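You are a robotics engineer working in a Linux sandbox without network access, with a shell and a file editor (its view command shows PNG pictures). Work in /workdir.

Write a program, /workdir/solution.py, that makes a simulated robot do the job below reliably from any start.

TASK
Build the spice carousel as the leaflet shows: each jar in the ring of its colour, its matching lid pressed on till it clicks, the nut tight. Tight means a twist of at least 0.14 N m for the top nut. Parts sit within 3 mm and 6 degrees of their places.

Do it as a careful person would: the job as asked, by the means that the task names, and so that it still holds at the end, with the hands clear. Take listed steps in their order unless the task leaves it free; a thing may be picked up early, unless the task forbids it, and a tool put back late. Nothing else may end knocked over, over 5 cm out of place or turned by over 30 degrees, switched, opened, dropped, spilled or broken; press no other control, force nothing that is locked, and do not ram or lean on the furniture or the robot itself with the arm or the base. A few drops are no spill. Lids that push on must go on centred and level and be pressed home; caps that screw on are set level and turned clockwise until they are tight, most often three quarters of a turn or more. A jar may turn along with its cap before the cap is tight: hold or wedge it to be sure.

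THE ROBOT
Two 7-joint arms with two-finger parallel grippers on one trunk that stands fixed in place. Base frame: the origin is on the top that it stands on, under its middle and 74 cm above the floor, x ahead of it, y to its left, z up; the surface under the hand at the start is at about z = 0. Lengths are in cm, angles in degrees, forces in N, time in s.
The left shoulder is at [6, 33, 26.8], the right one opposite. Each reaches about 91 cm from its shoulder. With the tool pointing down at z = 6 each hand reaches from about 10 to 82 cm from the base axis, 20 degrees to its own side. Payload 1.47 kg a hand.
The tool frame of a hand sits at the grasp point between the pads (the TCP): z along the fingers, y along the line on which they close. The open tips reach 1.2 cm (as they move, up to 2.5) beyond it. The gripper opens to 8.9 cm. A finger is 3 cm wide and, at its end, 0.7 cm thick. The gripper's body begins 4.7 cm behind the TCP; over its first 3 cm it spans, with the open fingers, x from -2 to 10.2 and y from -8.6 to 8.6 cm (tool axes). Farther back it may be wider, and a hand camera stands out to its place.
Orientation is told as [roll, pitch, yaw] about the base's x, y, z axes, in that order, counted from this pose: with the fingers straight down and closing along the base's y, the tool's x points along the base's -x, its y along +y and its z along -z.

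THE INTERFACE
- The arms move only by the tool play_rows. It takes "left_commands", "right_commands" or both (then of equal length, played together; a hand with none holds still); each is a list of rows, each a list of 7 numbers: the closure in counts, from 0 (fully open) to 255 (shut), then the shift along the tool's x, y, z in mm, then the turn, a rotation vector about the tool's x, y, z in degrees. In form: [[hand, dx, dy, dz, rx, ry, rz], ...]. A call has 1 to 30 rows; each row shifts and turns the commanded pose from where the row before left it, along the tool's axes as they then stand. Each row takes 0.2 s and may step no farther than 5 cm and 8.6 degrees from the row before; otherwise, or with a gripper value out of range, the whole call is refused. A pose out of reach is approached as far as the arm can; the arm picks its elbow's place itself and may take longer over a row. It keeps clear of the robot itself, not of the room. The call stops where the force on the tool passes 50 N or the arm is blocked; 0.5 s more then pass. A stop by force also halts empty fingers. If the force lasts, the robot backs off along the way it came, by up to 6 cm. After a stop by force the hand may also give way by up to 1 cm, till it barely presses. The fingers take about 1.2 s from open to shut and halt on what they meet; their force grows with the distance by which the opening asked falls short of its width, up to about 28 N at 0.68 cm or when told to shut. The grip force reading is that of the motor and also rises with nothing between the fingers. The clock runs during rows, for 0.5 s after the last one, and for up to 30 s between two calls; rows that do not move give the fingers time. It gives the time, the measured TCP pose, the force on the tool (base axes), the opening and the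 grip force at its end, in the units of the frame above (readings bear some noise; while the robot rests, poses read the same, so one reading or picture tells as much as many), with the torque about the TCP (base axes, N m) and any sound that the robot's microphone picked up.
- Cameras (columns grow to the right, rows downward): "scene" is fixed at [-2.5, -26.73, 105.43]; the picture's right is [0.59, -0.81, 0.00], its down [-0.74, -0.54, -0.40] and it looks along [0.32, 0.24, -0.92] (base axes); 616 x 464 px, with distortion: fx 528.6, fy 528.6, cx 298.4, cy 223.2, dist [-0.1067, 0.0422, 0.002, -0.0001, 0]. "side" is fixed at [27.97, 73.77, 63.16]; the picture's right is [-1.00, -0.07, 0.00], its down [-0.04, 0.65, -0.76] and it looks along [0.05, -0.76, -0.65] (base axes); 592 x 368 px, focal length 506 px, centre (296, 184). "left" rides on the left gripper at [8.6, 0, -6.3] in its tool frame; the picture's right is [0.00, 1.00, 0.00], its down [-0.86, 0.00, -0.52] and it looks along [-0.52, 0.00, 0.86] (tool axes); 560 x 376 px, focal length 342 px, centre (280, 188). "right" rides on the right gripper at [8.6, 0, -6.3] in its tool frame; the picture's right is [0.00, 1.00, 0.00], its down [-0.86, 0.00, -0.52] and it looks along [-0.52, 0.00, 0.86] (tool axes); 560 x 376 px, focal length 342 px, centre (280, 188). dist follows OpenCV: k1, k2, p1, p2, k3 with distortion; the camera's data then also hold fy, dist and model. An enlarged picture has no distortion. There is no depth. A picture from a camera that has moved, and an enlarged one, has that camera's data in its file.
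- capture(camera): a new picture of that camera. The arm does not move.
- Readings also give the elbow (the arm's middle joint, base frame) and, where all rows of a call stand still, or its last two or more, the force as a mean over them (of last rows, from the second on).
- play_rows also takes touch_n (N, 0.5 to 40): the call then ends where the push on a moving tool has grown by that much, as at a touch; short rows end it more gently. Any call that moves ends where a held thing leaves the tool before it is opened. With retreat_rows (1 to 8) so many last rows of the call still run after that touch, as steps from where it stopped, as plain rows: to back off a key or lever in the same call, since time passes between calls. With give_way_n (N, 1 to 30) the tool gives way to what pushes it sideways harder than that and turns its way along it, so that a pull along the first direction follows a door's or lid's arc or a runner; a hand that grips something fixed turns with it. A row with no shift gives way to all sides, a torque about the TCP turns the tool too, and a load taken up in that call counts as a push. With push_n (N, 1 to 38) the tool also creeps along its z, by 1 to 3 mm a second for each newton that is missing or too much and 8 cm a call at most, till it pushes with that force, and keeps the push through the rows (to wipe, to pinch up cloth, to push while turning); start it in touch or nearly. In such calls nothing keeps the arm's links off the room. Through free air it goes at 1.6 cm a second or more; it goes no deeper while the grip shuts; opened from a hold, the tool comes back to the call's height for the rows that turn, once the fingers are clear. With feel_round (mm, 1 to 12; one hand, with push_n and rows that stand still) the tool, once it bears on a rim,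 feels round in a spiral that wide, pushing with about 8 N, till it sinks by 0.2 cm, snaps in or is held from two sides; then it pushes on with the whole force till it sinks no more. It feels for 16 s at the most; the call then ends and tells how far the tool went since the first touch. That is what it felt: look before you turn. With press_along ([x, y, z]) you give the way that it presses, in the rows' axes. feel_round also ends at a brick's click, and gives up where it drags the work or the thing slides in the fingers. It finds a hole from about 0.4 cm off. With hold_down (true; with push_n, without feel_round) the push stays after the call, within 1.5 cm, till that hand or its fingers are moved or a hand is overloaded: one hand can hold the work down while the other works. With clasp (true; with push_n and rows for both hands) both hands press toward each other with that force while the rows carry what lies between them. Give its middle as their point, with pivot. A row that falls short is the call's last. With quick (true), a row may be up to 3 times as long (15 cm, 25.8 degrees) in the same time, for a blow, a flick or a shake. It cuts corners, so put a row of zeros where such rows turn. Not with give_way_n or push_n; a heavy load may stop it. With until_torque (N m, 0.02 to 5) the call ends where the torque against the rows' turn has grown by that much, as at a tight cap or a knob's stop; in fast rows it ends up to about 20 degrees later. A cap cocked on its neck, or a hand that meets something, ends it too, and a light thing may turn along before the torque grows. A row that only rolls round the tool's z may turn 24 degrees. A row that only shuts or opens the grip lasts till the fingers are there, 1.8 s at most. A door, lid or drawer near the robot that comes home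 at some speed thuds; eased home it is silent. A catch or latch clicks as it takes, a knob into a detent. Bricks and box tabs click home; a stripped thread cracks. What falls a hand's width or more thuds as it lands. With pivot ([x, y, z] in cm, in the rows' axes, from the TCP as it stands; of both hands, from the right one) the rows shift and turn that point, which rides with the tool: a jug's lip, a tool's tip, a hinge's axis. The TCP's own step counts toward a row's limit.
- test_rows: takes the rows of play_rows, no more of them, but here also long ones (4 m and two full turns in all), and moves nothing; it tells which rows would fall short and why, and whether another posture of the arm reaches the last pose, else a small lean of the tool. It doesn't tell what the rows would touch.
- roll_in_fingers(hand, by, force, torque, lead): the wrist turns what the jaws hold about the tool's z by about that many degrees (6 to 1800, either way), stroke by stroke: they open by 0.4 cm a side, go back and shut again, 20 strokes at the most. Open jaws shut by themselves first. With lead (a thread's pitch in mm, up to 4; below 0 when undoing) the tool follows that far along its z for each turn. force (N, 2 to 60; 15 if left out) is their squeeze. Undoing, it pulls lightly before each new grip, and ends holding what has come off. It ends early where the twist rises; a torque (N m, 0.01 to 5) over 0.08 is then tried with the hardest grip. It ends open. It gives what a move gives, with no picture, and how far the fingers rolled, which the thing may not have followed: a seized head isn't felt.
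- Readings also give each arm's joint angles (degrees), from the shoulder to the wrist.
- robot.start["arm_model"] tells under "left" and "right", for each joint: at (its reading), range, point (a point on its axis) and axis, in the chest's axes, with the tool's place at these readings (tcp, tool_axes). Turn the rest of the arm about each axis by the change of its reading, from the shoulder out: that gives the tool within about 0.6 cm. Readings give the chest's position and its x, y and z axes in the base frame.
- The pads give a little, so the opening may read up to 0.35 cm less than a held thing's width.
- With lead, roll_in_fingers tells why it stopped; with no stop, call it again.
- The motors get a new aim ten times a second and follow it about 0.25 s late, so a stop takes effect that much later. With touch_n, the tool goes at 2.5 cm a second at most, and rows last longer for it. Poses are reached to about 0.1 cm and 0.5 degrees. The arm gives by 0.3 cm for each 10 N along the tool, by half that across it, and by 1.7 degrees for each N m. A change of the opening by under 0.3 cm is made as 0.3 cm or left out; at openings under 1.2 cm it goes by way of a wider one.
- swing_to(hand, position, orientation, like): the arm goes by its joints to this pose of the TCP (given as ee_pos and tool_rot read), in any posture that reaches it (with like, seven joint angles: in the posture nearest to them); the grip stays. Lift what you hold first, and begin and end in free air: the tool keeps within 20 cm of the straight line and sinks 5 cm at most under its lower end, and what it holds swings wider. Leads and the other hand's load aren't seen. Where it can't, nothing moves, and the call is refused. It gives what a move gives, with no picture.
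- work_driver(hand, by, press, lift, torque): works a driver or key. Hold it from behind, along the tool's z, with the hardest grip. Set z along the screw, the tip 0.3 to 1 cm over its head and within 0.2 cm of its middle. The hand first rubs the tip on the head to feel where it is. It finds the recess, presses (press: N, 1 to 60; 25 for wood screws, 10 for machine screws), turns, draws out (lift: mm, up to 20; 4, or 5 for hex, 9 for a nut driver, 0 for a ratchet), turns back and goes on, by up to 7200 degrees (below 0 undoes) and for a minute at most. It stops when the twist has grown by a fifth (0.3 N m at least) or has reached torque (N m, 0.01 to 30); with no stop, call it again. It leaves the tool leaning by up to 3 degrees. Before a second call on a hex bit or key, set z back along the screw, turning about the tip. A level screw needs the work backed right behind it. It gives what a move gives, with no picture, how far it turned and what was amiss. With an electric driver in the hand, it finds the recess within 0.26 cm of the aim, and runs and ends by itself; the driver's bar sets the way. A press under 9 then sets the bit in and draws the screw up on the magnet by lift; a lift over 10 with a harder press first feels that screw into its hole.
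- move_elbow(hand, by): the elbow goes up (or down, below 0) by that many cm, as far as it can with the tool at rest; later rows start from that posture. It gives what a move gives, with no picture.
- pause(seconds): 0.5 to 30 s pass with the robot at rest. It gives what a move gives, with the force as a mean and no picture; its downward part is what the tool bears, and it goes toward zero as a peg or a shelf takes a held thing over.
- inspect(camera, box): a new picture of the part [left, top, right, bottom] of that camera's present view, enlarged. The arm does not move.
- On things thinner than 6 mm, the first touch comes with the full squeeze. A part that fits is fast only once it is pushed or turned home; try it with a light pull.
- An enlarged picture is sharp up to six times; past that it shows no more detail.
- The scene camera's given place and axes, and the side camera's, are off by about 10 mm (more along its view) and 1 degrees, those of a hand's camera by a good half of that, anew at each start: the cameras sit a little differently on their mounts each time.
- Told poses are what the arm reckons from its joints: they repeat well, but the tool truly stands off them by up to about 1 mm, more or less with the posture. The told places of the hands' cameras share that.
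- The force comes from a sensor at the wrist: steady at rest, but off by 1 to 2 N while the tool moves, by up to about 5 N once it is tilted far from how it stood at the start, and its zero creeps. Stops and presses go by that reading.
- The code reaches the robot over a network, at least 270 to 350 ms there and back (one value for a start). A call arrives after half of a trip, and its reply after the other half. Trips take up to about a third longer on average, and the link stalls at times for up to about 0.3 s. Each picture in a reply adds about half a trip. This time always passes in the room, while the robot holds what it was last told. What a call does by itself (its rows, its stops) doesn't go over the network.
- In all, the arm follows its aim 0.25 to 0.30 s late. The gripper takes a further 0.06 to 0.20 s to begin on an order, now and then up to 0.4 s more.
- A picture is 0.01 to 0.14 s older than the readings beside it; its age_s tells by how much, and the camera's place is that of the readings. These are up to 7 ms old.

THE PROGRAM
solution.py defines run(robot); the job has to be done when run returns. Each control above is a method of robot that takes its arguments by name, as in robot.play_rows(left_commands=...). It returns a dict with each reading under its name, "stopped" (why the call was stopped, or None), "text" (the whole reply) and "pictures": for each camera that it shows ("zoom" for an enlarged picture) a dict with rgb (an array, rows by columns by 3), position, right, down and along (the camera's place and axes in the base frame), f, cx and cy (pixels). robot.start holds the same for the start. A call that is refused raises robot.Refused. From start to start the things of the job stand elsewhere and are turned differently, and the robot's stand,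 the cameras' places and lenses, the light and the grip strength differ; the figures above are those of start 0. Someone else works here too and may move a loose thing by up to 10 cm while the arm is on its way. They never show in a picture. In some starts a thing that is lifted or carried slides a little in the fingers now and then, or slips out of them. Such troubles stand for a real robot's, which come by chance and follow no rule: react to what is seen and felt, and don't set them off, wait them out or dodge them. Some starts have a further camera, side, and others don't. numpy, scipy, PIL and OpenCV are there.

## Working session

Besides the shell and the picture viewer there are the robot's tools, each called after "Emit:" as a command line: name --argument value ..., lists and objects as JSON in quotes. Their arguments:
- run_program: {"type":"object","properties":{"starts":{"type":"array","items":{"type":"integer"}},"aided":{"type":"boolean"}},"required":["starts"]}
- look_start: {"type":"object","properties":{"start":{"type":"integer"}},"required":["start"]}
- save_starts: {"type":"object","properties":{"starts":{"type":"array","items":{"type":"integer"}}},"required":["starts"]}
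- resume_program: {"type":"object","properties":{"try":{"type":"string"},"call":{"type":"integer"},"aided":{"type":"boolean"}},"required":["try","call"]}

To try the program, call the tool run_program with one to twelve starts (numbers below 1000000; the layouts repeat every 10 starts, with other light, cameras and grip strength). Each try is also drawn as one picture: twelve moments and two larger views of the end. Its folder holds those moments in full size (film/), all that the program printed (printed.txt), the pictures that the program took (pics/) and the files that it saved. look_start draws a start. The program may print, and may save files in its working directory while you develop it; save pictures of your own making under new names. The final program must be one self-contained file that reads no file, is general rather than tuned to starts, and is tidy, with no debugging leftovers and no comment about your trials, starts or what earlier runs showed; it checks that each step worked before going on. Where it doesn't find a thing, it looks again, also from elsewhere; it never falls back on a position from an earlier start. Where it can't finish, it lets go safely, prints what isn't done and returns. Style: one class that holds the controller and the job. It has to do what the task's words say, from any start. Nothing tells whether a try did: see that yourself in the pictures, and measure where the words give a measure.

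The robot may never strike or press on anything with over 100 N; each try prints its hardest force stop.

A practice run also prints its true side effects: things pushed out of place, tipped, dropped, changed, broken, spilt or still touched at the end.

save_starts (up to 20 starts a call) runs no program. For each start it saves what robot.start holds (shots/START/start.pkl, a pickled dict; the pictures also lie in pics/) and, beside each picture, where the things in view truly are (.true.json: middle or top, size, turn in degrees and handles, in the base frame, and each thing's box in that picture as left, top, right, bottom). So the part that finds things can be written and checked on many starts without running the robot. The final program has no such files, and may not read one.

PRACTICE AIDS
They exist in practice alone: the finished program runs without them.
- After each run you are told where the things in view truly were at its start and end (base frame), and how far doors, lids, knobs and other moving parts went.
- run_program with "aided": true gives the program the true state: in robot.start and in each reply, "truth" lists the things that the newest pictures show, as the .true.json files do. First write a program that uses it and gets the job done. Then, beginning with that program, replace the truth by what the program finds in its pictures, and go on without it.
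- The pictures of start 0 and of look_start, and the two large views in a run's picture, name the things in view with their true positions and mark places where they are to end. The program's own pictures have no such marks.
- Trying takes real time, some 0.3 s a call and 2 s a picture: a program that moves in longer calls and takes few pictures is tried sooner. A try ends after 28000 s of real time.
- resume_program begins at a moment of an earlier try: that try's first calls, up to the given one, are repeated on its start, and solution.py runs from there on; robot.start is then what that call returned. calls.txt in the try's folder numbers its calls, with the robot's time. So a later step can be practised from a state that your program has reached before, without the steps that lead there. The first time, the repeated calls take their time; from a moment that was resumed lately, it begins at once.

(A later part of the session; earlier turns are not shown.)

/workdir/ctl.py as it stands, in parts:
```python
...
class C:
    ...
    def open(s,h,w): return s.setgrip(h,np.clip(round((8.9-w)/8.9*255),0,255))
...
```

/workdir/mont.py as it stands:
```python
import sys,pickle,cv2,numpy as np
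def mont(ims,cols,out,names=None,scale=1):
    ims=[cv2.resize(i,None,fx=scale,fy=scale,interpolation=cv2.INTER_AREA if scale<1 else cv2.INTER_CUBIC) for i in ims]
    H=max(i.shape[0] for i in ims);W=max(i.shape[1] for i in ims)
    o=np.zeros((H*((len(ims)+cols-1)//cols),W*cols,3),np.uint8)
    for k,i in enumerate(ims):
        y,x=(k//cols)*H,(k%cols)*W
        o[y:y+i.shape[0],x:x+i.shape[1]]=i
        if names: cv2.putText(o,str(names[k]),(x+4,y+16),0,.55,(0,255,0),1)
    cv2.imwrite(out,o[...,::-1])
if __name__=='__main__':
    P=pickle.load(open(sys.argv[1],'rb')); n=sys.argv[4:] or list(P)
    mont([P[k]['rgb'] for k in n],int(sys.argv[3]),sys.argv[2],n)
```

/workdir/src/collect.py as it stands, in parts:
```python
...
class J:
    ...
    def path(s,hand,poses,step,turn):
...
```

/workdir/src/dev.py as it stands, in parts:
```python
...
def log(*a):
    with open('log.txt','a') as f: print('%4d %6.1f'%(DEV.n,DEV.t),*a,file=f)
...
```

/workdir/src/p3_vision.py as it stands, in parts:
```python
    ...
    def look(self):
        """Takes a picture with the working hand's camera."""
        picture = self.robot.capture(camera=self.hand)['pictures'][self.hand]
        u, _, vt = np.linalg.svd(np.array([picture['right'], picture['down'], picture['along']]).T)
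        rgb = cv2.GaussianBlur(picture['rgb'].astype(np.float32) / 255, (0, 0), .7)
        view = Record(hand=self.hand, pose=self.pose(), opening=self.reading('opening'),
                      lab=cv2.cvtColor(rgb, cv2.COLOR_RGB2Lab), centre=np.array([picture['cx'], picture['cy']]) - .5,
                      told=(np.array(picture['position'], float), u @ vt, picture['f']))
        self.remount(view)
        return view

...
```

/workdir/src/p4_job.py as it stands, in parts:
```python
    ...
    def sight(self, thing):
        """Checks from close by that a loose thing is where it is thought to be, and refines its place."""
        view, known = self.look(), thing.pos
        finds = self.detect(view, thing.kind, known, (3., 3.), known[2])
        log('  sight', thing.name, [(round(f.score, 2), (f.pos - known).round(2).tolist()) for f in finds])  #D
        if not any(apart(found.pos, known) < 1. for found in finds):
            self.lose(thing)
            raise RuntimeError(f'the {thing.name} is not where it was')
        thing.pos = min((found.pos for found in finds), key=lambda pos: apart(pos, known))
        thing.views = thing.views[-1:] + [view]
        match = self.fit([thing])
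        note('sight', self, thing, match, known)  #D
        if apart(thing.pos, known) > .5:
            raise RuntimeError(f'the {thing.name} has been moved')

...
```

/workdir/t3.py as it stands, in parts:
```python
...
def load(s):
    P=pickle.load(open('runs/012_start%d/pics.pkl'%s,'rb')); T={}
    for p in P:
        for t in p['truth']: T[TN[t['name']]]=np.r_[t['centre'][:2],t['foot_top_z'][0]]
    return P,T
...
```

```bash
cd /workdir; sed -i 's/(round(f.score, 2), (f.pos - known).round(2).tolist())/(round(float(f.score), 2), (f.pos - known)[:2].round(2).tolist())/' src/p4_job.py; cl(){ sed -e 's/np.float32//g; s/  */ /g; s/, /,/g; s/ tilt 0//; s/-0\.0\b/0/g; s/\b0\././g' "$@"; }; sed -n '22,110p' runs/016_start0/log.txt | cl | cut -c1-170
```

```text
 30 52.2 orange lid [48.98 30.1 .39] 4 err [-.02,.2,-.01]
 31 52.2 PICK washer right -34.0 -101 [ 24.75 -33.33 .49]
 34 67.4 sight washer [((.71),[.03,.36,.0])]
 34 67.4 sight washer m .87 [ 24.73 -33.36 .38] d [-.02 -.03 -.1 ] lean [0,0] yaw -24.2 sw -.01 err [-.07,-.06,-.02]
 36 69.5 sight washer [((.69),[.04,.28,.0])]
 36 69.5 sight washer m .70 [ 24.71 -33.4 .37] d [-.01 -.04 -.01] lean [0,0] yaw -24.2 sw -.03 err [-.09,-.1,-.03]
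 37 75.8 TROUBLE the fingers met something beside the washer
 39 77.9 PICK washer right -34.0 -141 [ 24.71 -33.4 .37]
 42 81.3 sight washer [((.67),[.13,.27,.0])]
 42 81.3 sight washer m .88 [ 24.6 -33.38 .33] d [-.12 .02 -.04] lean [0,0] yaw -24.2 sw -.00 err [-.2,-.08,-.07]
 44 83.3 sight washer [((.66),[.28,.2,.0])]
 44 83.3 sight washer m .80 [ 24.57 -33.41 .31] d [-.03 -.03 -.02] lean [0,0] yaw -24.2 sw -.01 err [-.23,-.11,-.09]
 48 92.9 held washer m 1.00 off [.99 .03 2.67] d [-.21 .03 -.01] lean [-1.0,-.9] sw -.00 op 5.35 err [-.25,-.24,.04]
 50 94.6 BRING washer -34.0 -143 [ 39.84 -11.7 1.8 ]
 52 99.0 held washer m 1.00 off [.96 .03 2.71] d [-.03 .01 .03] lean [.0,.2] sw .00 op 5.35 err [-.29,-.29,-.03] tilt 2
 52 99.0 carousel foot m .95 [ 39.85 -11.75 .01] d [ .01 -.06 -.03] lean [.0,0] yaw -.1 sw -.01 err [-.05,-.05,-.04]
 54 101.3 held washer m .99 off [.9 .04 2.66] d [-.06 .01 -.05] lean [0,-.4] sw .00 op 5.35 err [-.31,-.35,-.01] tilt 1
 54 101.3 carousel foot m .97 [ 39.87 -11.75 .01] d [ .02 -. .01] lean [.0,0] yaw -.2 sw -.01 err [-.03,-.05,-.04]
 57 106.2 lower True [ 39.88 -11.75 16.74] [.7 . .3]
 58 109.3 >> ['the right tool went since the first touch: [-.24,-.22,-.89]','stopped in row 3 (right hand): it sank and bears again,or is held from two sides; the command
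 58 109.3 feel [ 39.66 -11.99 15.77] 0,-230.0]
the right tool went since the first touch: [-.24,-.22,-.89]
chest position: [0,.02,26.8]
chest axes: [[1.0,.0,.0],[.0,1.0,.0],[.0,.0,1.0]]
stopped in row 3 (right hand): it sank and bears again,or is held from two sides; the commanded pose is now the measured one
 59 110.5 lower True [ 39.67 -11.98 15.74] [ 1.2 .7 -.7]
 61 113.0 lower True [ 39.64 -11.98 15.32] [ .6 -.2 -.3]
 63 115.5 lower True [ 39.68 -11.95 15.18] [.8 .3 . ]
 65 117.9 lower True [ 39.68 -11.95 15.13] [ .7 .2 -.2]
 67 120.3 lower True [ 39.67 -11.93 15.04] [ .4 .2 -.5]
 69 123.0 lower True [ 39.7 -11.91 14.4 ] [.1 . .6]
 71 125.4 lower True [ 39.7 -11.91 14.42] [.7 .2 .4]
 72 126.4 TROUBLE the washer would not go into its place
 75 130.9 held washer m .44 off [.61 .11 2.89] d [-.29 .07 .23] lean [1.2,-2.2] sw -.01 op 5.24 err [-.46,-.48,-.2] tilt 15
 80 141.3 PICK washer right -34.0 -181 [ 24.58 -33.38 .91]
 83 144.7 sight washer [((.77),[1.21,.33,.0])]
 83 144.7 TROUBLE the washer is not where it was
 90 153.6 found washer m .00 [ 24.95 -33.03 .25] d lean [.0,0] yaw -10.3 sw .03 err [-.05,-.03,-.15]
 91 153.6 PICK washer right -34.0 -145 [ 24.95 -33.03 .25]
 94 159.6 sight washer [((.72),[.02,.06,.0])]
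 94 159.6 sight washer m .93 [ 24.79 -33.18 .22] d [-.16 -.15 -.03] lean [0,0] yaw -10.3 sw -.00 err [-.21,-.18,-.18]
 96 161.6 sight washer [((.7),[.21,.16,.0])]
 96 161.6 sight washer m .83 [ 24.86 -33.14 .31] d [.07 .04 .09] lean [0,0] yaw -10.3 sw -.02 err [-.14,-.14,-.09]
 100 171.1 held washer m .97 off [.87 .03 2.68] d [-.24 .03 .03] lean [-.9,-.8] sw -.00 op 5.32 err [-.32,-.28,.02]
 102 172.9 BRING washer -34.0 -143 [ 39.87 -11.75 1.8 ]
 104 177.2 held washer m 1.00 off [.86 .05 2.76] d [-. .03 .08] lean [-.1,-.1] sw .00 op 5.32 err [-.32,-.21,-.02] tilt 1
 104 177.2 carousel foot m .94 [ 39.89 -11.75 .01] d [ .01 . -. ] lean [.0,0] yaw 0 sw -.00 err [-.01,-.05,-.04]
 106 179.5 held washer m 1.00 off [.79 .04 2.7 ] d [-.07 -.02 -.06] lean [-.1,.1] sw -.00 op 5.29 err [-.4,-.33,.02] tilt 1
 106 179.5 carousel foot m .96 [ 39.88 -11.76 .02] d [-. -.01 . ] lean [.0,0] yaw 0 sw -.00 err [-.02,-.06,-.03]
 109 184.6 lower True [ 39.92 -11.71 16.68] [-.2 -.5 1.6]
 110 190.0 >> ['the right tool went since the first touch: [-.46,-.33,-1.37]','stopped in row 3 (right hand): it sank and bears again,or is held from two sides; the comma
 110 190.0 feel [ 39.57 -12.07 15.19] 0,-230.0]
the right tool went since the first touch: [-.46,-.33,-1.37]
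chest position: [0,.02,26.8]
chest axes: [[1.0,.0,.0],[.0,1.0,.0],[.0,.0,1.0]]
stopped in row 3 (right hand): it sank and bears again,or is held from two sides; the commanded pose is now the measured one
 111 191.4 lower True [ 39.57 -12.07 15.17] [-.1 -.1 .6]
 113 194.0 lower True [ 39.56 -12.04 14.55] [.1 . 1.6]
 115 196.3 lower True [ 39.55 -12.04 14.53] [-.3 -.2 1.5]
 117 198.8 lower True [ 39.57 -12.01 14.53] [-.1 -.1 1.3]
 119 201.2 lower True [ 39.57 -12.02 14.54] [-.1 -.2 1.3]
 121 203.6 lower True [ 39.57 -12. 14.54] [ .1 -.2 1.5]
 123 206.0 lower True [ 39.57 -12.02 14.51] [.2 . 1.6]
 124 207.1 TROUBLE the washer would not go into its place
 127 211.6 held washer m .87 off [.33 .02 2.77] d [-.46 -.01 .07] lean [6.6,3.5] sw -.01 op 5.24 err [-.64,-.52,.2] tilt 14
 132 221.8 PICK washer right -34.0 -176 [ 24.93 -33.17 .76]
 135 224.9 sight washer [((.75),[1.26,.53,.0])]
 135 224.9 TROUBLE the washer is not where it was
 142 233.3 found washer m .00 [ 25.65 -32.68 .43] d lean [.0,.0] yaw 20.7 sw .01 err [.05,.02,.03]
 143 233.3 PICK washer right -34.0 -144 [ 25.65 -32.68 .43]
 146 239.2 sight washer [((.67),[.18,.19,.0])]
 146 239.2 sight washer m .87 [ 25.51 -32.74 .32] d [-.14 -.06 -.11] lean [0,0] yaw 20.7 sw -.01 err [-.09,-.04,-.08]
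 148 242.0 sight washer [((.69),[.24,.17,.0])]
 148 242.0 sight washer m .81 [ 25.51 -32.77 .32] d [-.01 -.03 .01] lean [0,0] yaw 20.7 sw -.03 err [-.09,-.07,-.08]
 152 251.6 held washer m .97 off [.86 .02 2.67] d [-.25 .02 .05] lean [-.6,-.8] sw -.00 op 5.21 err [-.34,-.26,.02]
 154 253.4 BRING washer -34.0 -143 [ 39.88 -11.76 1.8 ]
 156 258.5 held washer m 1.00 off [.83 .03 2.69] d [-.03 .01 .03] lean [-.2,.2] sw -.00 op 5.21 err [-.32,-.31,-.01] tilt 1
 156 258.5 carousel foot m .92 [ 39.87 -11.76 . ] d [-.01 -.01 -.01] lean [.0,0] yaw 0 sw -.00 err [-.03,-.07,-.05]
 158 260.9 held washer m .99 off [.82 .05 2.7 ] d [-.01 .02 .01] lean [-.2,.2] sw .00 op 5.21 err [-.29,-.3,-.04] tilt 1
 158 260.9 carousel foot m .94 [ 39.88 -11.76 . ] d [.01 . . ] lean [.0,0] yaw 0 sw -.00 err [-.02,-.06,-.05]
 161 266.0 lower True [ 39.92 -11.76 16.69] [-.3 . 1.2]
 162 277.0 >> ['the right tool went since the first touch: [-.44,-.24,-7.97]']
 162 277.0 feel [ 39.49 -12.01 8.73] 28.3,31.9,103.7,-13.3,88.5,7.3]
right_elbow: [23.39,-28.3,50.49]
right joints allow a turn about the tool's z of: [180.0,-220.0]
the right tool went since the first touch: [-.44,-.24,-7.97]
chest position: [0,.02,26.8]
chest axes: [[1.0,.0,.0],[.0,1.0,.0],[.0,.0,1.0]]
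 163 281.2 lower True [ 39.51 -12.08 1.86] [ .1 . -.1]
```

```bash
cd /workdir; cat > lg.sh <<'E'
#!/bin/bash
# compact log viewer: lg.sh run [grep pattern]
grep -E '^ *[0-9]+ +[0-9.]+ ' runs/$1/log.txt | grep -E "${2:-.}" | sed -e 's/np.float32//g; s/  */ /g; s/, /,/g; s/ tilt 0//; s/-0\.0\b/0/g; s/\b0\././g; s/\[ /[/g; s/ \]/]/g' | cut -c1-${3:-150}
E
chmod +x lg.sh; tail -qn1 runs/016_start*/log.txt; ./lg.sh 016_start0 | awk '$1>=163' | head -52
```

```text
 246  398.6 END real 790
 207  272.9 END real 603
 619 1180.1 END real 3169
 163 281.2 lower True [39.51 -12.08 1.86] [.1 . -.1]
 166 285.6 carousel foot m .85 [39.86 -11.77 .] d [-.02 -. -.] lean [.0,0] yaw 0 sw -.00 err [-.03,-.07,-.05]
 167 285.6 PICK turntable right -33.0 -143 [41.41 -38. .43]
 170 290.2 sight turntable [((.83),[.22,.14,.0])]
 170 290.2 sight turntable m .88 [41.5 -37.93 .47] d [.09 .07 .05] lean [.0,.0] yaw .1 sw -.01 err [.1,.07,.07]
 172 292.3 sight turntable [((.78),[.14,.15,.0])]
 172 292.3 sight turntable m .81 [41.5 -37.92 .47] d [. .01 -.] lean [.0,.0] yaw .1 sw -.01 err [.1,.08,.07]
 176 300.6 held turntable m .73 off [1.36 .04 3.92] d [.01 .04 -.05] lean [.3,.1] sw .00 op 3.16 err [.19,.04,.1]
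 178 302.4 BRING turntable -33.0 -143 [39.87 -11.78 2.8]
 180 309.3 held turntable m .73 off [1.34 .06 3.97] d [-.01 .02 .05] lean [-.2,-.2] sw .01 op 3.16 err [.11,.03,.04] tilt 1
 182 311.6 held turntable m .72 off [1.34 .04 3.91] d [. -.02 -.06] lean [0,0] sw .01 op 3.16 err [.16,.07,.03]
 185 318.8 lower False [39.97 -11.73 14.78] [.4 .3 .1]
 186 324.8 lower True [40.01 -11.74 2.92] [-.3 .7 .4]
 189 328.3 carousel turntable m .85 [39.94 -11.75 2.84] d [-.06 -.01 -.08] lean [.0,.0] yaw -.3 sw -.01 err [.04,.05,.04]
 190 328.3 PICK sleeve right -33.0 -201 [16.77 -37.05 .05]
 193 333.7 sight sleeve [((.87),[.21,-.04,.0])]
 193 333.7 sight sleeve m .94 [16.77 -37. -.07] d [-. .05 -.12] lean [.0,0] yaw -4.8 sw .01 err [-.13,0,-.04]
 195 335.6 sight sleeve [((.66),[-.37,.14,.0])]
 195 335.6 sight sleeve m .94 [16.83 -37.05 .01] d [.07 -.05 .07] lean [.0,0] yaw -4.8 sw .01 err [-.07,-.05,.03]
 199 342.1 held sleeve m .93 off [4.04 .03 7.01] d [.15 .03 -.27] lean [-.8,-.2] sw -.01 op 2.6 err [.12,-.09,.17]
 202 345.9 BRING sleeve -33.0 -198 [39.95 -11.75 6.8]
 204 349.8 held sleeve m 1.00 off [4.05 .08 7.] d [.01 .04 -.01] lean [-.5,0] sw .00 op 2.6 err [.09,-.14,.18] tilt 1
 204 349.8 carousel turntable m .88 [39.92 -11.83 2.83] d [-.02 -.08 -.01] lean [.0,.0] yaw -.2 sw .00 err [.02,-.03,.03]
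 206 351.9 held sleeve m .88 off [4.01 .02 6.93] d [-.04 -.06 -.07] lean [.2,.3] sw .00 op 2.6 err [.17,-.19,.23] tilt 1
 206 351.9 carousel turntable m .89 [39.96 -11.85 2.87] d [.04 -.02 .04] lean [.0,.0] yaw -.3 sw -.00 err [.06,-.04,.07]
 209 359.1 lower False [39.97 -11.82 14.67] [.9 -.8 .7]
 210 363.4 lower True [39.96 -11.83 6.99] [-.3 -.9 1.5]
 213 367.1 carousel turntable m .83 [39.98 -11.88 2.83] d [.02 -.03 -.04] lean [.0,.0] yaw -.3 sw -.01 err [.08,-.08,.03]
 214 367.1 PICK nut right .0 -198 [25.34 -45.56 .36]
 217 372.4 sight nut [((.46),[.16,.04,.0])]
 217 372.4 sight nut m .86 [25.49 -45.54 .42] d [.16 .02 .06] lean [.0,.0] yaw -13.2 sw .01 err [.09,-.04,-.03]
 219 374.3 sight nut [((.46),[.73,-.55,.0])]
 219 374.3 sight nut m .35 [26.05 -45.89 .49] d [.56 -.35 .07] lean [.0,.0] yaw -13.0 sw .01 err [.65,-.39,.04]
 219 374.3 TROUBLE the nut has been moved
 221 376.3 PICK nut right .0 -198 [26.05 -45.89 .49]
 224 379.0 sight nut [((.44),[-.54,.36,.0])]
 224 379.0 sight nut m .84 [25.51 -45.57 .54] d [-.54 .32 .05] lean [.0,.0] yaw -13.0 sw .01 err [.11,-.07,.09]
 224 379.0 TROUBLE the nut has been moved
 225 379.0 PICK nut right .0 -198 [25.51 -45.57 .54]
 228 382.1 sight nut [((.47),[.08,.0,.0])]
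 228 382.1 sight nut m .86 [25.52 -45.56 .58] d [.01 .01 .04] lean [.0,.0] yaw -13.0 sw .01 err [.12,-.06,.13]
 230 384.2 sight nut [((.46),[.79,-.57,.0])]
 230 384.2 sight nut m .46 [26.06 -45.9 .55] d [.54 -.34 -.03] lean [.0,.0] yaw -12.8 sw .01 err [.66,-.4,.1]
 230 384.2 TROUBLE the nut has been moved
 232 386.2 PICK nut right .0 -198 [26.06 -45.9 .55]
 235 388.9 sight nut [((.45),[-.5,.39,.0])]
 235 388.9 sight nut m .83 [25.56 -45.56 .59] d [-.5 .33 .04] lean [.0,.0] yaw -12.8 sw .01 err [.16,-.06,.14]
 235 388.9 TROUBLE the nut has been moved
 236 388.9 PICK nut right .0 -198 [25.56 -45.56 .59]
 239 392.0 sight nut [((.49),[.07,-.01,.0])]
 239 392.0 sight nut m .88 [25.56 -45.57 .63] d [. -.01 .04] lean [.0,.0] yaw -12.8 sw .01 err [.16,-.07,.18]
 241 394.0 sight nut [((.45),[.74,-.54,.0])]
```

```bash
cd /workdir && ./lg.sh 016_start13 | awk '$1>31' | grep -v 'sight.*\[((' | head -75
```

```text
 32 60.9 PICK washer right -34.0 -93 [23.43 -30.79 .36]
 35 76.3 sight washer m .94 [23.4 -31.15 .2] d [-.03 -.36 -.16] lean [.0,0] yaw -8.1 sw -.02 err [0,-.35,-.2]
 37 78.4 sight washer m .77 [23.4 -31.06 .32] d [.01 .09 .12] lean [.0,0] yaw -8.1 sw -.03 err [.0,-.26,-.08]
 41 92.5 held washer m .97 off [.71 .19 2.92] d [-.42 .19 .23] lean [-.1,-1.0] sw -.01 op 5.64 err [-.11,-.75,-.04]
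 43 97.0 TROUBLE the washer slipped out of the fingers
 50 105.7 found washer m .00 [23.78 -25.51 .27] d lean [.0,0] yaw -17.4 sw -.01 err [.08,-.01,-.13]
 51 105.7 PICK washer right -34.0 -152 [23.78 -25.51 .27]
 54 110.8 sight washer m .95 [23.35 -25.66 .14] d [-.42 -.16 -.13] lean [0,0] yaw -17.4 sw -.02 err [-.35,-.16,-.26]
 56 112.9 sight washer m .82 [23.45 -25.61 .26] d [.09 .05 .12] lean [0,0] yaw -17.4 sw -.03 err [-.25,-.11,-.14]
 60 122.3 held washer m .94 off [.88 -.02 2.7] d [-.25 -.02 .01] lean [-1.2,-.8] sw -.00 op 5.24 err [-.38,-.17,-.01]
 62 124.2 BRING washer -34.0 -197 [39.22 -1.83 1.8]
 64 129.0 held washer m .73 off [1.07 .04 2.36] d [.19 .06 -.34] lean [2.3,.2] sw .00 op 5.24 err [-.06,.05,.16] tilt 2
 64 129.0 carousel foot m .60 [39.22 -1.79 .01] d [. .04 -.01] lean [.0,.0] yaw .7 sw -.02 err [.12,.01,-.04]
 66 131.3 held washer m 1.00 off [.88 -.01 2.71] d [-.19 -.05 .35] lean [-2.3,.2] sw -.00 op 5.24 err [-.39,.11,.03] tilt 1
 66 131.3 carousel foot m .98 [39.18 -1.72 .02] d [-.04 .07 .02] lean [.0,.0] yaw .7 sw -.00 err [.08,.08,-.03]
 69 136.7 lower True [39.2 -1.67 16.68] [-.6 -.3 1.1]
 70 147.4 >> ['the right tool went since the first touch: [-.5,.04,-7.97]']
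 70 147.4 feel [38.7 -1.6 8.7] ,26.4,26.2,106.9,16.3,73.8,42.2]
 71 151.4 lower True [38.68 -1.58 1.91] [-.3 -.1 .4]
 74 154.8 carousel foot m .84 [39.15 -1.69 -.] d [-.03 .02 -.03] lean [.0,0] yaw 0 sw -.00 err [.06,.1,-.05]
 75 154.8 PICK turntable right -33.0 -210 [40.08 -32.8 .34]
 78 160.0 TROUBLE the turntable is not where it was
 85 169.7 found turntable m .00 [39.38 -30.12 .33] d lean [0,.0] yaw -10.4 sw -.01 err [.08,-.02,-.07]
 86 169.7 PICK turntable right -33.0 -220 [39.38 -30.12 .33]
 89 174.8 sight turntable m .81 [39.33 -30.03 .35] d [-.05 .09 .02] lean [0,.0] yaw -10.3 sw -.00 err [.03,.07,-.05]
 91 176.9 sight turntable m .84 [39.34 -30.05 .38] d [. -.02 .03] lean [0,.0] yaw -10.3 sw -.01 err [.04,.05,-.02]
 95 185.2 held turntable m .68 off [1.35 -.09 3.79] d [.01 -.09 -.1] lean [.0,-.1] sw .02 op 3.21 err [.09,.03,.06]
 97 187.1 BRING turntable -33.0 -212 [39.16 -1.7 2.8]
 99 194.5 held turntable m .71 off [1.41 -.06 3.87] d [.07 .03 .08] lean [.0,-.3] sw .02 op 3.21 err [.1,.04,.05]
 101 196.6 held turntable m .73 off [1.4 -.07 3.76] d [-.01 -.01 -.11] lean [.0,.2] sw .02 op 3.21 err [.13,.04,.03]
 104 203.9 lower False [39.25 -1.72 14.78] [-.7 -.2 -.2]
 105 209.9 lower True [39.2 -1.75 2.85] [.1 -.9 .2]
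 108 213.3 carousel turntable m .84 [39.13 -1.65 2.78] d [-.08 .09 -.07] lean [0,0] yaw -1.9 sw -.00 err [.03,.05,-.02]
 109 213.3 PICK sleeve right -20.0 -123 [13.93 -20.93 -.07]
 112 219.1 sight sleeve m .94 [13.8 -21.07 -.12] d [-.13 -.14 -.05] lean [0,.0] yaw 7.5 sw .02 err [0,-.07,-.09]
 114 221.2 sight sleeve m .96 [13.81 -21.04 -.03] d [.01 .04 .09] lean [0,.0] yaw 7.4 sw .01 err [.01,-.04,-.01]
 118 227.8 held sleeve m .92 off [2.4 . 7.76] d [.02 . -.16] lean [-.2,-.4] sw -.00 op 2.51 err [.03,-.01,.14]
 121 231.7 BRING sleeve -20.0 -122 [39.13 -1.66 6.8]
 123 235.4 held sleeve m 1.00 off [2.35 .02 7.75] d [-.05 .02 -.01] lean [.3,.0] sw -.01 op 2.51 err [.02,.04,.07]
 123 235.4 carousel turntable m .87 [39.15 -1.77 2.76] d [.02 -.12 -.02] lean [.0,0] yaw -2.1 sw -.00 err [.05,-.07,-.04]
 125 237.5 held sleeve m 1.00 off [2.42 .01 7.73] d [.07 -.01 -.02] lean [-.2,.1] sw -.01 op 2.51 err [-.01,-.01,.12]
 125 237.5 carousel turntable m .87 [39.14 -1.79 2.73] d [-.01 -.02 -.03] lean [.1,-.1] yaw -2.1 sw -.00 err [.05,-.09,-.07]
 128 244.8 lower False [39.16 -1.83 14.7] [-.4 .6 .1]
 129 249.3 lower True [39.15 -1.85 6.89] [-.4 1. 1.3]
 132 252.1 carousel turntable m .79 [39.13 -1.75 2.75] d [-.02 .03 .01] lean [.0,0] yaw -2.1 sw -.00 err [.03,-.06,-.05]
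 133 252.1 PICK nut right .0 -120 [23.79 -39.6 .27]
 136 257.5 sight nut []
 136 257.5 TROUBLE the nut is not where it was
 146 270.1 found nut m .00 [18.64 -28.95 .38] d lean [.0,0] yaw .8 sw .04 err [1.64,-.65,.53] tilt 72
 148 272.9 test: left hand would fall short: row 7,8,9 (row 7: the arm would meet the other arm; short by 11.5 cm and 5.0 degrees; no clear posture re
 149 272.9 test: left hand would fall short: row 6,7,8,9 (row 6: the arm would meet the other arm; short by 3.6 cm and 4.0 degrees; no clear posture r
 150 272.9 test: left hand would fall short: row 6,7,8,9 (row 6: the arm would meet the other arm; short by 3.8 cm and 5.0 degrees; no clear posture r
 151 272.9 test: left hand would fall short: row 6,7,8,9 (row 6: the arm would meet the other arm; short by 3.6 cm and 5.0 degrees; no clear posture r
 152 272.9 test: left hand would fall short: row 7,8,9 (row 7: the arm would meet the other arm; short by 10.2 cm and 20.0 degrees; no clear posture r
 153 272.9 test: left hand would fall short: row 6,7,8,9 (row 6: the arm would meet the other arm; short by .8 cm and 2.0 degrees; no clear posture re
 154 272.9 test: left hand would fall short: row 6,7,8,9 (row 6: the arm would meet the other arm; short by 2.5 cm and 6.0 degrees; no clear posture r
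 155 272.9 test: left hand would fall short: row 6,7,8,9 (row 6: the arm would meet the other arm; short by 3.7 cm and 9.0 degrees; no clear posture r
 156 272.9 test: left hand would fall short: row 7,8,9,10 (row 7: the arm would meet the other arm; short by 5.5 cm and 15.0 degrees; no clear posture
 157 272.9 test: left hand would fall short: row 7,8,9,10 (row 7: the arm would meet the other arm; short by 5.3 cm and 15.0 degrees; no clear posture
 158 272.9 test: left hand would fall short: row 6,7,8,9 (row 6: the arm would meet the other arm; short by .6 cm and .0 degrees; no clear posture rea
 159 272.9 test: left hand would fall short: row 7,8,9,10 (row 7: the arm would meet the other arm; short by .4 cm and 1.0 degrees; no clear posture r
 159 272.9 TROUBLE there is no room or reach for the nut
 160 272.9 test: left hand would fall short: row 6,7,8,9 (row 6: the arm would meet the other arm; short by 3.9 cm and 5.0 degrees; no clear posture r
 161 272.9 test: left hand would fall short: row 6,7,8,9 (row 6: the arm would meet the other arm; short by 3.9 cm and 5.0 degrees; no clear posture r
 162 272.9 test: left hand would fall short: row 6,7,8,9 (row 6: the arm would meet the other arm; short by 2.4 cm and 4.0 degrees; no clear posture r
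 163 272.9 test: left hand would fall short: row 7,8,9 (row 7: the arm would meet the other arm; short by 10.2 cm and 20.0 degrees; no clear posture r
 164 272.9 test: left hand would fall short: row 7,8,9 (row 7: the arm would meet the other arm; short by 11.5 cm and 24.0 degrees; no clear posture r
 165 272.9 test: left hand would fall short: row 6,7,8,9 (row 6: the arm would meet the other arm; short by 1.9 cm and 4.0 degrees; no clear posture r
 166 272.9 test: left hand would fall short: row 7,8,9 (row 7: the arm would meet the other arm; short by 11.5 cm and 5.0 degrees; no clear posture re
 167 272.9 test: left hand would fall short: row 6,7,8,9 (row 6: the arm would meet the other arm; short by 3.3 cm and 7.0 degrees; no clear posture r
 168 272.9 test: left hand would fall short: row 6,7,8,9 (row 6: the arm would meet the other arm; short by 4.2 cm and 11.0 degrees; no clear posture 
 169 272.9 test: left hand would fall short: row 7,8,9,10 (row 7: the arm would meet the other arm; short by 5.7 cm and 15.0 degrees; no clear posture
 170 272.9 test: left hand would fall short: row 6,7,8,9 (row 6: the arm would meet the other arm; short by .6 cm and .0 degrees; no clear posture rea
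 171 272.9 test: left hand would fall short: row 8,9,10 (row 8: the arm would meet the other arm; short by 8.3 cm and 25.0 degrees; no clear posture r
 171 272.9 TROUBLE there is no room or reach for the nut
```

```bash
cd /workdir && awk '$1>=33 && $1<=48' runs/016_start13/moves.txt | cut -c1-330 | sed 's/, /,/g'; cat > sn.py <<'E'
import pickle,glob,sys,cv2,numpy as np
from mont import mont
def snaps(run):
    S=pickle.load(open('runs/%s/snaps.pkl'%run,'rb')); F=[f for f in sorted(glob.glob('runs/%s/pics/*.png'%run),key=lambda f:int(f.split('/')[-1].split('_')[0])) if not f.split('/')[-1].startswith('000')]
    for s,f in zip(S,F): s['file']=f
    return {s['n']:s for s in S if 'file' in s}
def rgb(s): return cv2.imread(s['file'])[...,::-1]
if __name__=='__main__':
    S=snaps(sys.argv[1]); n=[int(a) for a in sys.argv[3:]]
    if not n: print(list(S))
    else: mont([rgb(S[k]) for k in n],int(sys.argv[2]),'view/a.png',n,.75 if int(sys.argv[2])>2 else 1)
E
python3 sn.py 016_start13 3; python3 - <<'E'
import sys; sys.path.insert(0,'/workdir')
from sn import *
S=snaps('016_start13')
for n,s in S.items():
    if n>20 and n<150: print(n,{k:(s['truth'][k]['centre'],s['truth'][k]['tilt']) for k in('nut','turntable','washer') if k in s['truth']}) if n<90 or n>134 else 0
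E
```

```text
  33   74.4 play_rows right 1 {} [37.06,-5.03,23.55] [0.1,4.9,-90.3] F [0.3,-0.1,-0.3] T [0.01,0.05,0.0] op 6.4 0.0 J [-19,-22,53,129,24,64,-67] []
  34   76.3 play_rows right 5 {} [24.19,-17.28,22.6] [0.2,-33.6,-92.5] F [0.6,0.3,0.1] T [0.0,0.07,-0.03] op 6.4 0.1 J [-11,-45,58,140,9,89,-59] []
  36   78.4 play_rows right 3 {} [23.62,-24.34,12.44] [-0.5,-34.4,-92.7] F [0.2,-0.5,0.0] T [0.09,0.02,0.0] op 6.4 0.0 J [-10,-45,61,160,12,71,-60] []
  38   85.4 play_rows right 24 {'touch_n': 4} [23.39,-30.46,3.16] [0.2,-34.0,-93.2] F [0.5,-0.1,-0.2] T [0.01,0.06,-0.03] op 6.4 0.0 J [14,-14,24,172,-28,47,-27] []
  39   91.4 play_rows right 1 {} [23.37,-30.49,3.18] [-0.1,-34.1,-93.2] F [-0.3,0.4,-0.1] T [-0.13,0.01,-0.11] op 5.64 28.1 J [14,-14,24,172,-28,48,-27] []
  40   92.5 play_rows right 1 {} [23.37,-30.49,3.18] [-0.1,-34.1,-93.2] F [-0.6,0.1,0.3] T [-0.06,-0.05,-0.11] op 5.64 28.1 J [14,-14,24,172,-28,48,-27] []
  42   94.4 play_rows right 2 {} [23.47,-30.54,4.6] [-0.1,-34.0,-93.2] F [0.6,0.2,-5.0] T [0.05,0.02,-0.05] op 5.67 27.9 J [16,-19,23,172,-24,51,-31] []
  43   97.0 play_rows right 8 {} [24.02,-18.39,22.58] [0.1,-34.0,-92.9] F [0.4,0.4,-0.5] T [-0.07,0.04,0.0] op 0.0 23.2 J [27,-26,27,141,-9,90,-37] []
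  44   99.4 play_rows right 1 {} [24.0,-18.42,22.63] [0.1,-34.0,-92.9] F [0.3,-0.4,-0.1] T [0.07,0.03,-0.01] op 8.88 0.1 J [27,-26,27,141,-9,90,-37] []
  46  101.8 play_rows right 6 {} [25.53,-13.69,26.79] [-0.1,10.1,-103.5] F [0.5,-0.4,-0.3] T [0.05,0.07,0.02] op 8.88 0.0 J [30,-50,8,152,13,71,-45] []
[4, 6, 8, 10, 12, 14, 16, 19, 21, 23, 25, 27, 29, 31, 35, 37, 41, 47, 50, 54, 56, 60, 64, 66, 74, 78, 82, 85, 89, 91, 95, 99, 101, 108, 112, 114, 118, 123, 125, 132, 136, 140, 143, 146]
21 {'nut': ([23.7, -39.6, 2.2], 0), 'turntable': ([40.0, -32.8, 2.4], 0), 'washer': ([23.4, -30.8, 0.9], 0)}
23 {'nut': ([23.7, -39.6, 2.2], 0), 'turntable': ([40.0, -32.8, 2.4], 0), 'washer': ([23.4, -30.8, 0.9], 0)}
25 {'nut': ([23.7, -39.6, 2.2], 0), 'turntable': ([40.0, -32.8, 2.4], 0), 'washer': ([23.4, -30.8, 0.9], 0)}
27 {'nut': ([23.7, -39.6, 2.2], 0), 'turntable': ([40.0, -32.8, 2.4], 0), 'washer': ([23.4, -30.8, 0.9], 0)}
29 {'nut': ([23.7, -39.6, 2.2], 0), 'turntable': ([40.0, -32.8, 2.4], 0), 'washer': ([23.4, -30.8, 0.9], 0)}
31 {'nut': ([23.7, -39.6, 2.2], 0), 'turntable': ([40.0, -32.8, 2.4], 0), 'washer': ([23.4, -30.8, 0.9], 0)}
35 {'nut': ([23.7, -39.6, 2.2], 0), 'turntable': ([40.0, -32.8, 2.4], 0), 'washer': ([23.4, -30.8, 0.9], 0)}
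37 {'nut': ([23.7, -39.6, 2.2], 0), 'turntable': ([40.0, -32.8, 2.4], 0), 'washer': ([23.4, -30.8, 0.9], 0)}
41 {'nut': ([24.0, -39.7, 2.2], 0), 'turntable': ([40.3, -32.9, 2.4], 0), 'washer': ([23.6, -30.8, 0.9], 0)}
47 {'nut': ([17.0, -28.3, 1.6], 72), 'turntable': ([39.3, -30.2, 2.4], 0), 'washer': ([23.7, -25.5, 0.9], 0)}
50 {'nut': ([17.0, -28.3, 1.6], 72), 'turntable': ([39.3, -30.2, 2.4], 0), 'washer': ([23.7, -25.5, 0.9], 0)}
54 {'nut': ([17.0, -28.3, 1.6], 72), 'turntable': ([39.3, -30.2, 2.4], 0), 'washer': ([23.7, -25.5, 0.9], 0)}
56 {'nut': ([17.0, -28.3, 1.6], 72), 'turntable': ([39.3, -30.2, 2.4], 0), 'washer': ([23.7, -25.5, 0.9], 0)}
60 {'nut': ([17.0, -28.3, 1.6], 72), 'turntable': ([39.3, -30.1, 2.4], 0), 'washer': ([23.6, -25.5, 0.9], 0)}
64 {'nut': ([17.0, -28.3, 1.6], 72), 'turntable': ([39.3, -30.1, 2.4], 0), 'washer': ([39.9, -2.1, 20.2], 2)}
66 {'nut': ([17.0, -28.3, 1.6], 72), 'turntable': ([39.3, -30.1, 2.4], 0), 'washer': ([39.3, -1.8, 18.3], 1)}
74 {'nut': ([17.0, -28.3, 1.6], 72), 'turntable': ([39.3, -30.1, 2.4], 0), 'washer': ([39.1, -1.7, 2.3], 0)}
78 {'nut': ([17.0, -28.3, 1.6], 72), 'turntable': ([39.3, -30.1, 2.4], 0), 'washer': ([39.1, -1.7, 2.3], 0)}
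82 {'nut': ([17.0, -28.3, 1.6], 72), 'turntable': ([39.3, -30.1, 2.4], 0), 'washer': ([39.1, -1.7, 2.3], 0)}
85 {'nut': ([17.0, -28.3, 1.6], 72), 'turntable': ([39.3, -30.1, 2.4], 0), 'washer': ([39.1, -1.7, 2.3], 0)}
89 {'nut': ([17.0, -28.3, 1.6], 72), 'turntable': ([39.3, -30.1, 2.4], 0), 'washer': ([39.1, -1.7, 2.3], 0)}
136 {'nut': ([17.0, -28.3, 1.6], 72), 'turntable': ([39.1, -1.7, 4.8], 0), 'washer': ([39.2, -1.7, 2.3], 0)}
140 {'nut': ([17.0, -28.3, 1.6], 72), 'turntable': ([39.1, -1.7, 4.8], 0), 'washer': ([39.2, -1.7, 2.3], 0)}
143 {'nut': ([17.0, -28.3, 1.6], 72), 'turntable': ([39.1, -1.7, 4.8], 0), 'washer': ([39.2, -1.7, 2.3], 0)}
146 {'nut': ([17.0, -28.3, 1.6], 72), 'turntable': ([39.1, -1.7, 4.8], 0), 'washer': ([39.2, -1.7, 2.3], 0)}
```

View /workdir/runs/016_start13/film.png

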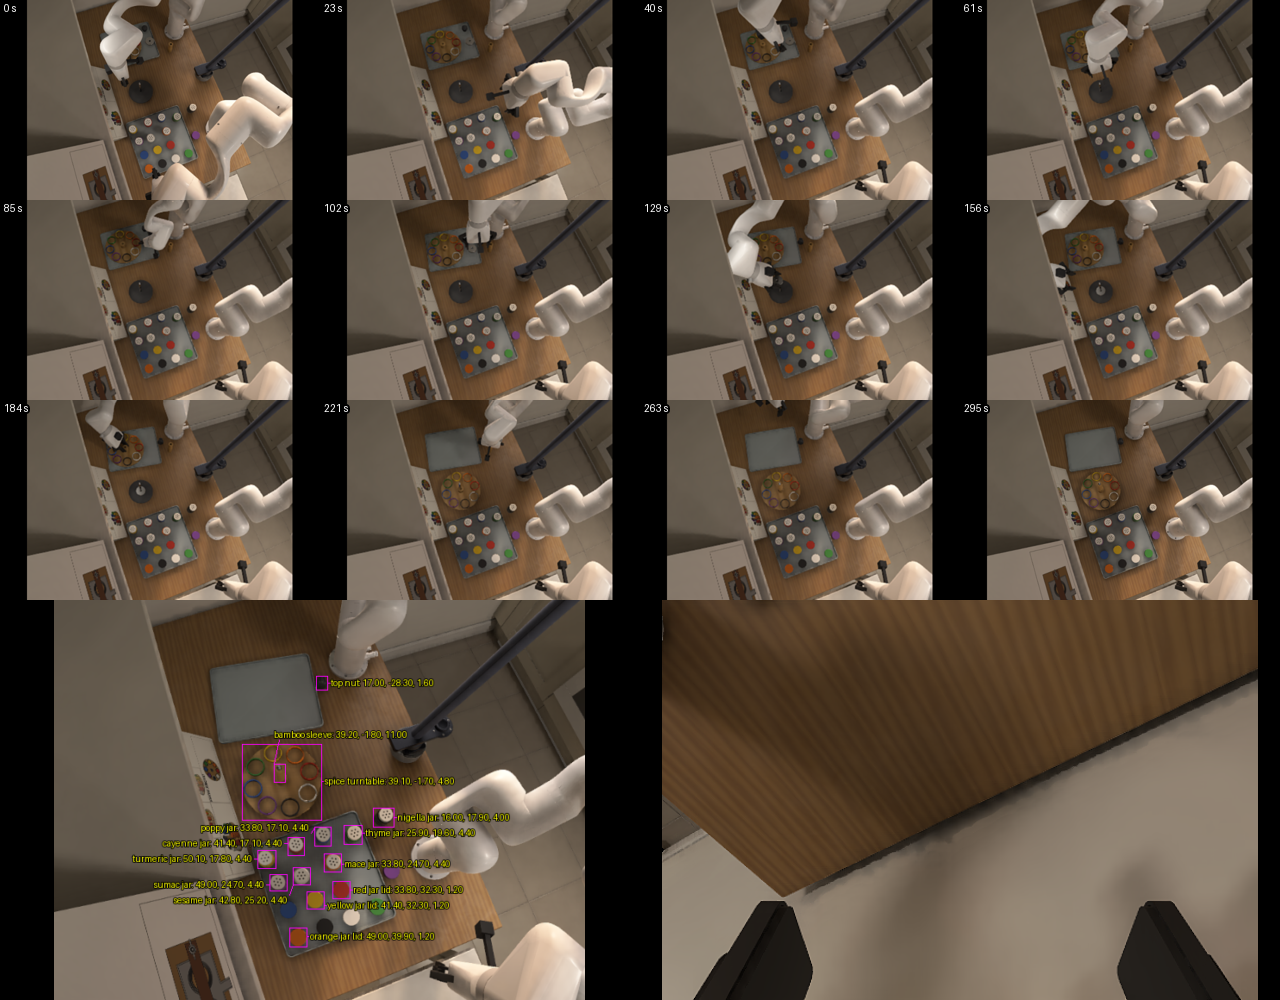

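```bash
cd /workdir && python3 - <<'E'
from sn import *
A=snaps('016_start13'); B=snaps('016_start0')
mont([rgb(A[35]),rgb(A[37]),rgb(A[41]),rgb(B[34]),rgb(B[54]),rgb(B[219])],3,'view/a.png',[35,37,41,34,54,219],.85)
mont([cv2.imread('shots/%d/pics/000_scene.png'%k)[...,::-1] for k in range(20)],5,'view/b.png',range(20),.42)
E
```

```text
(no output)
```

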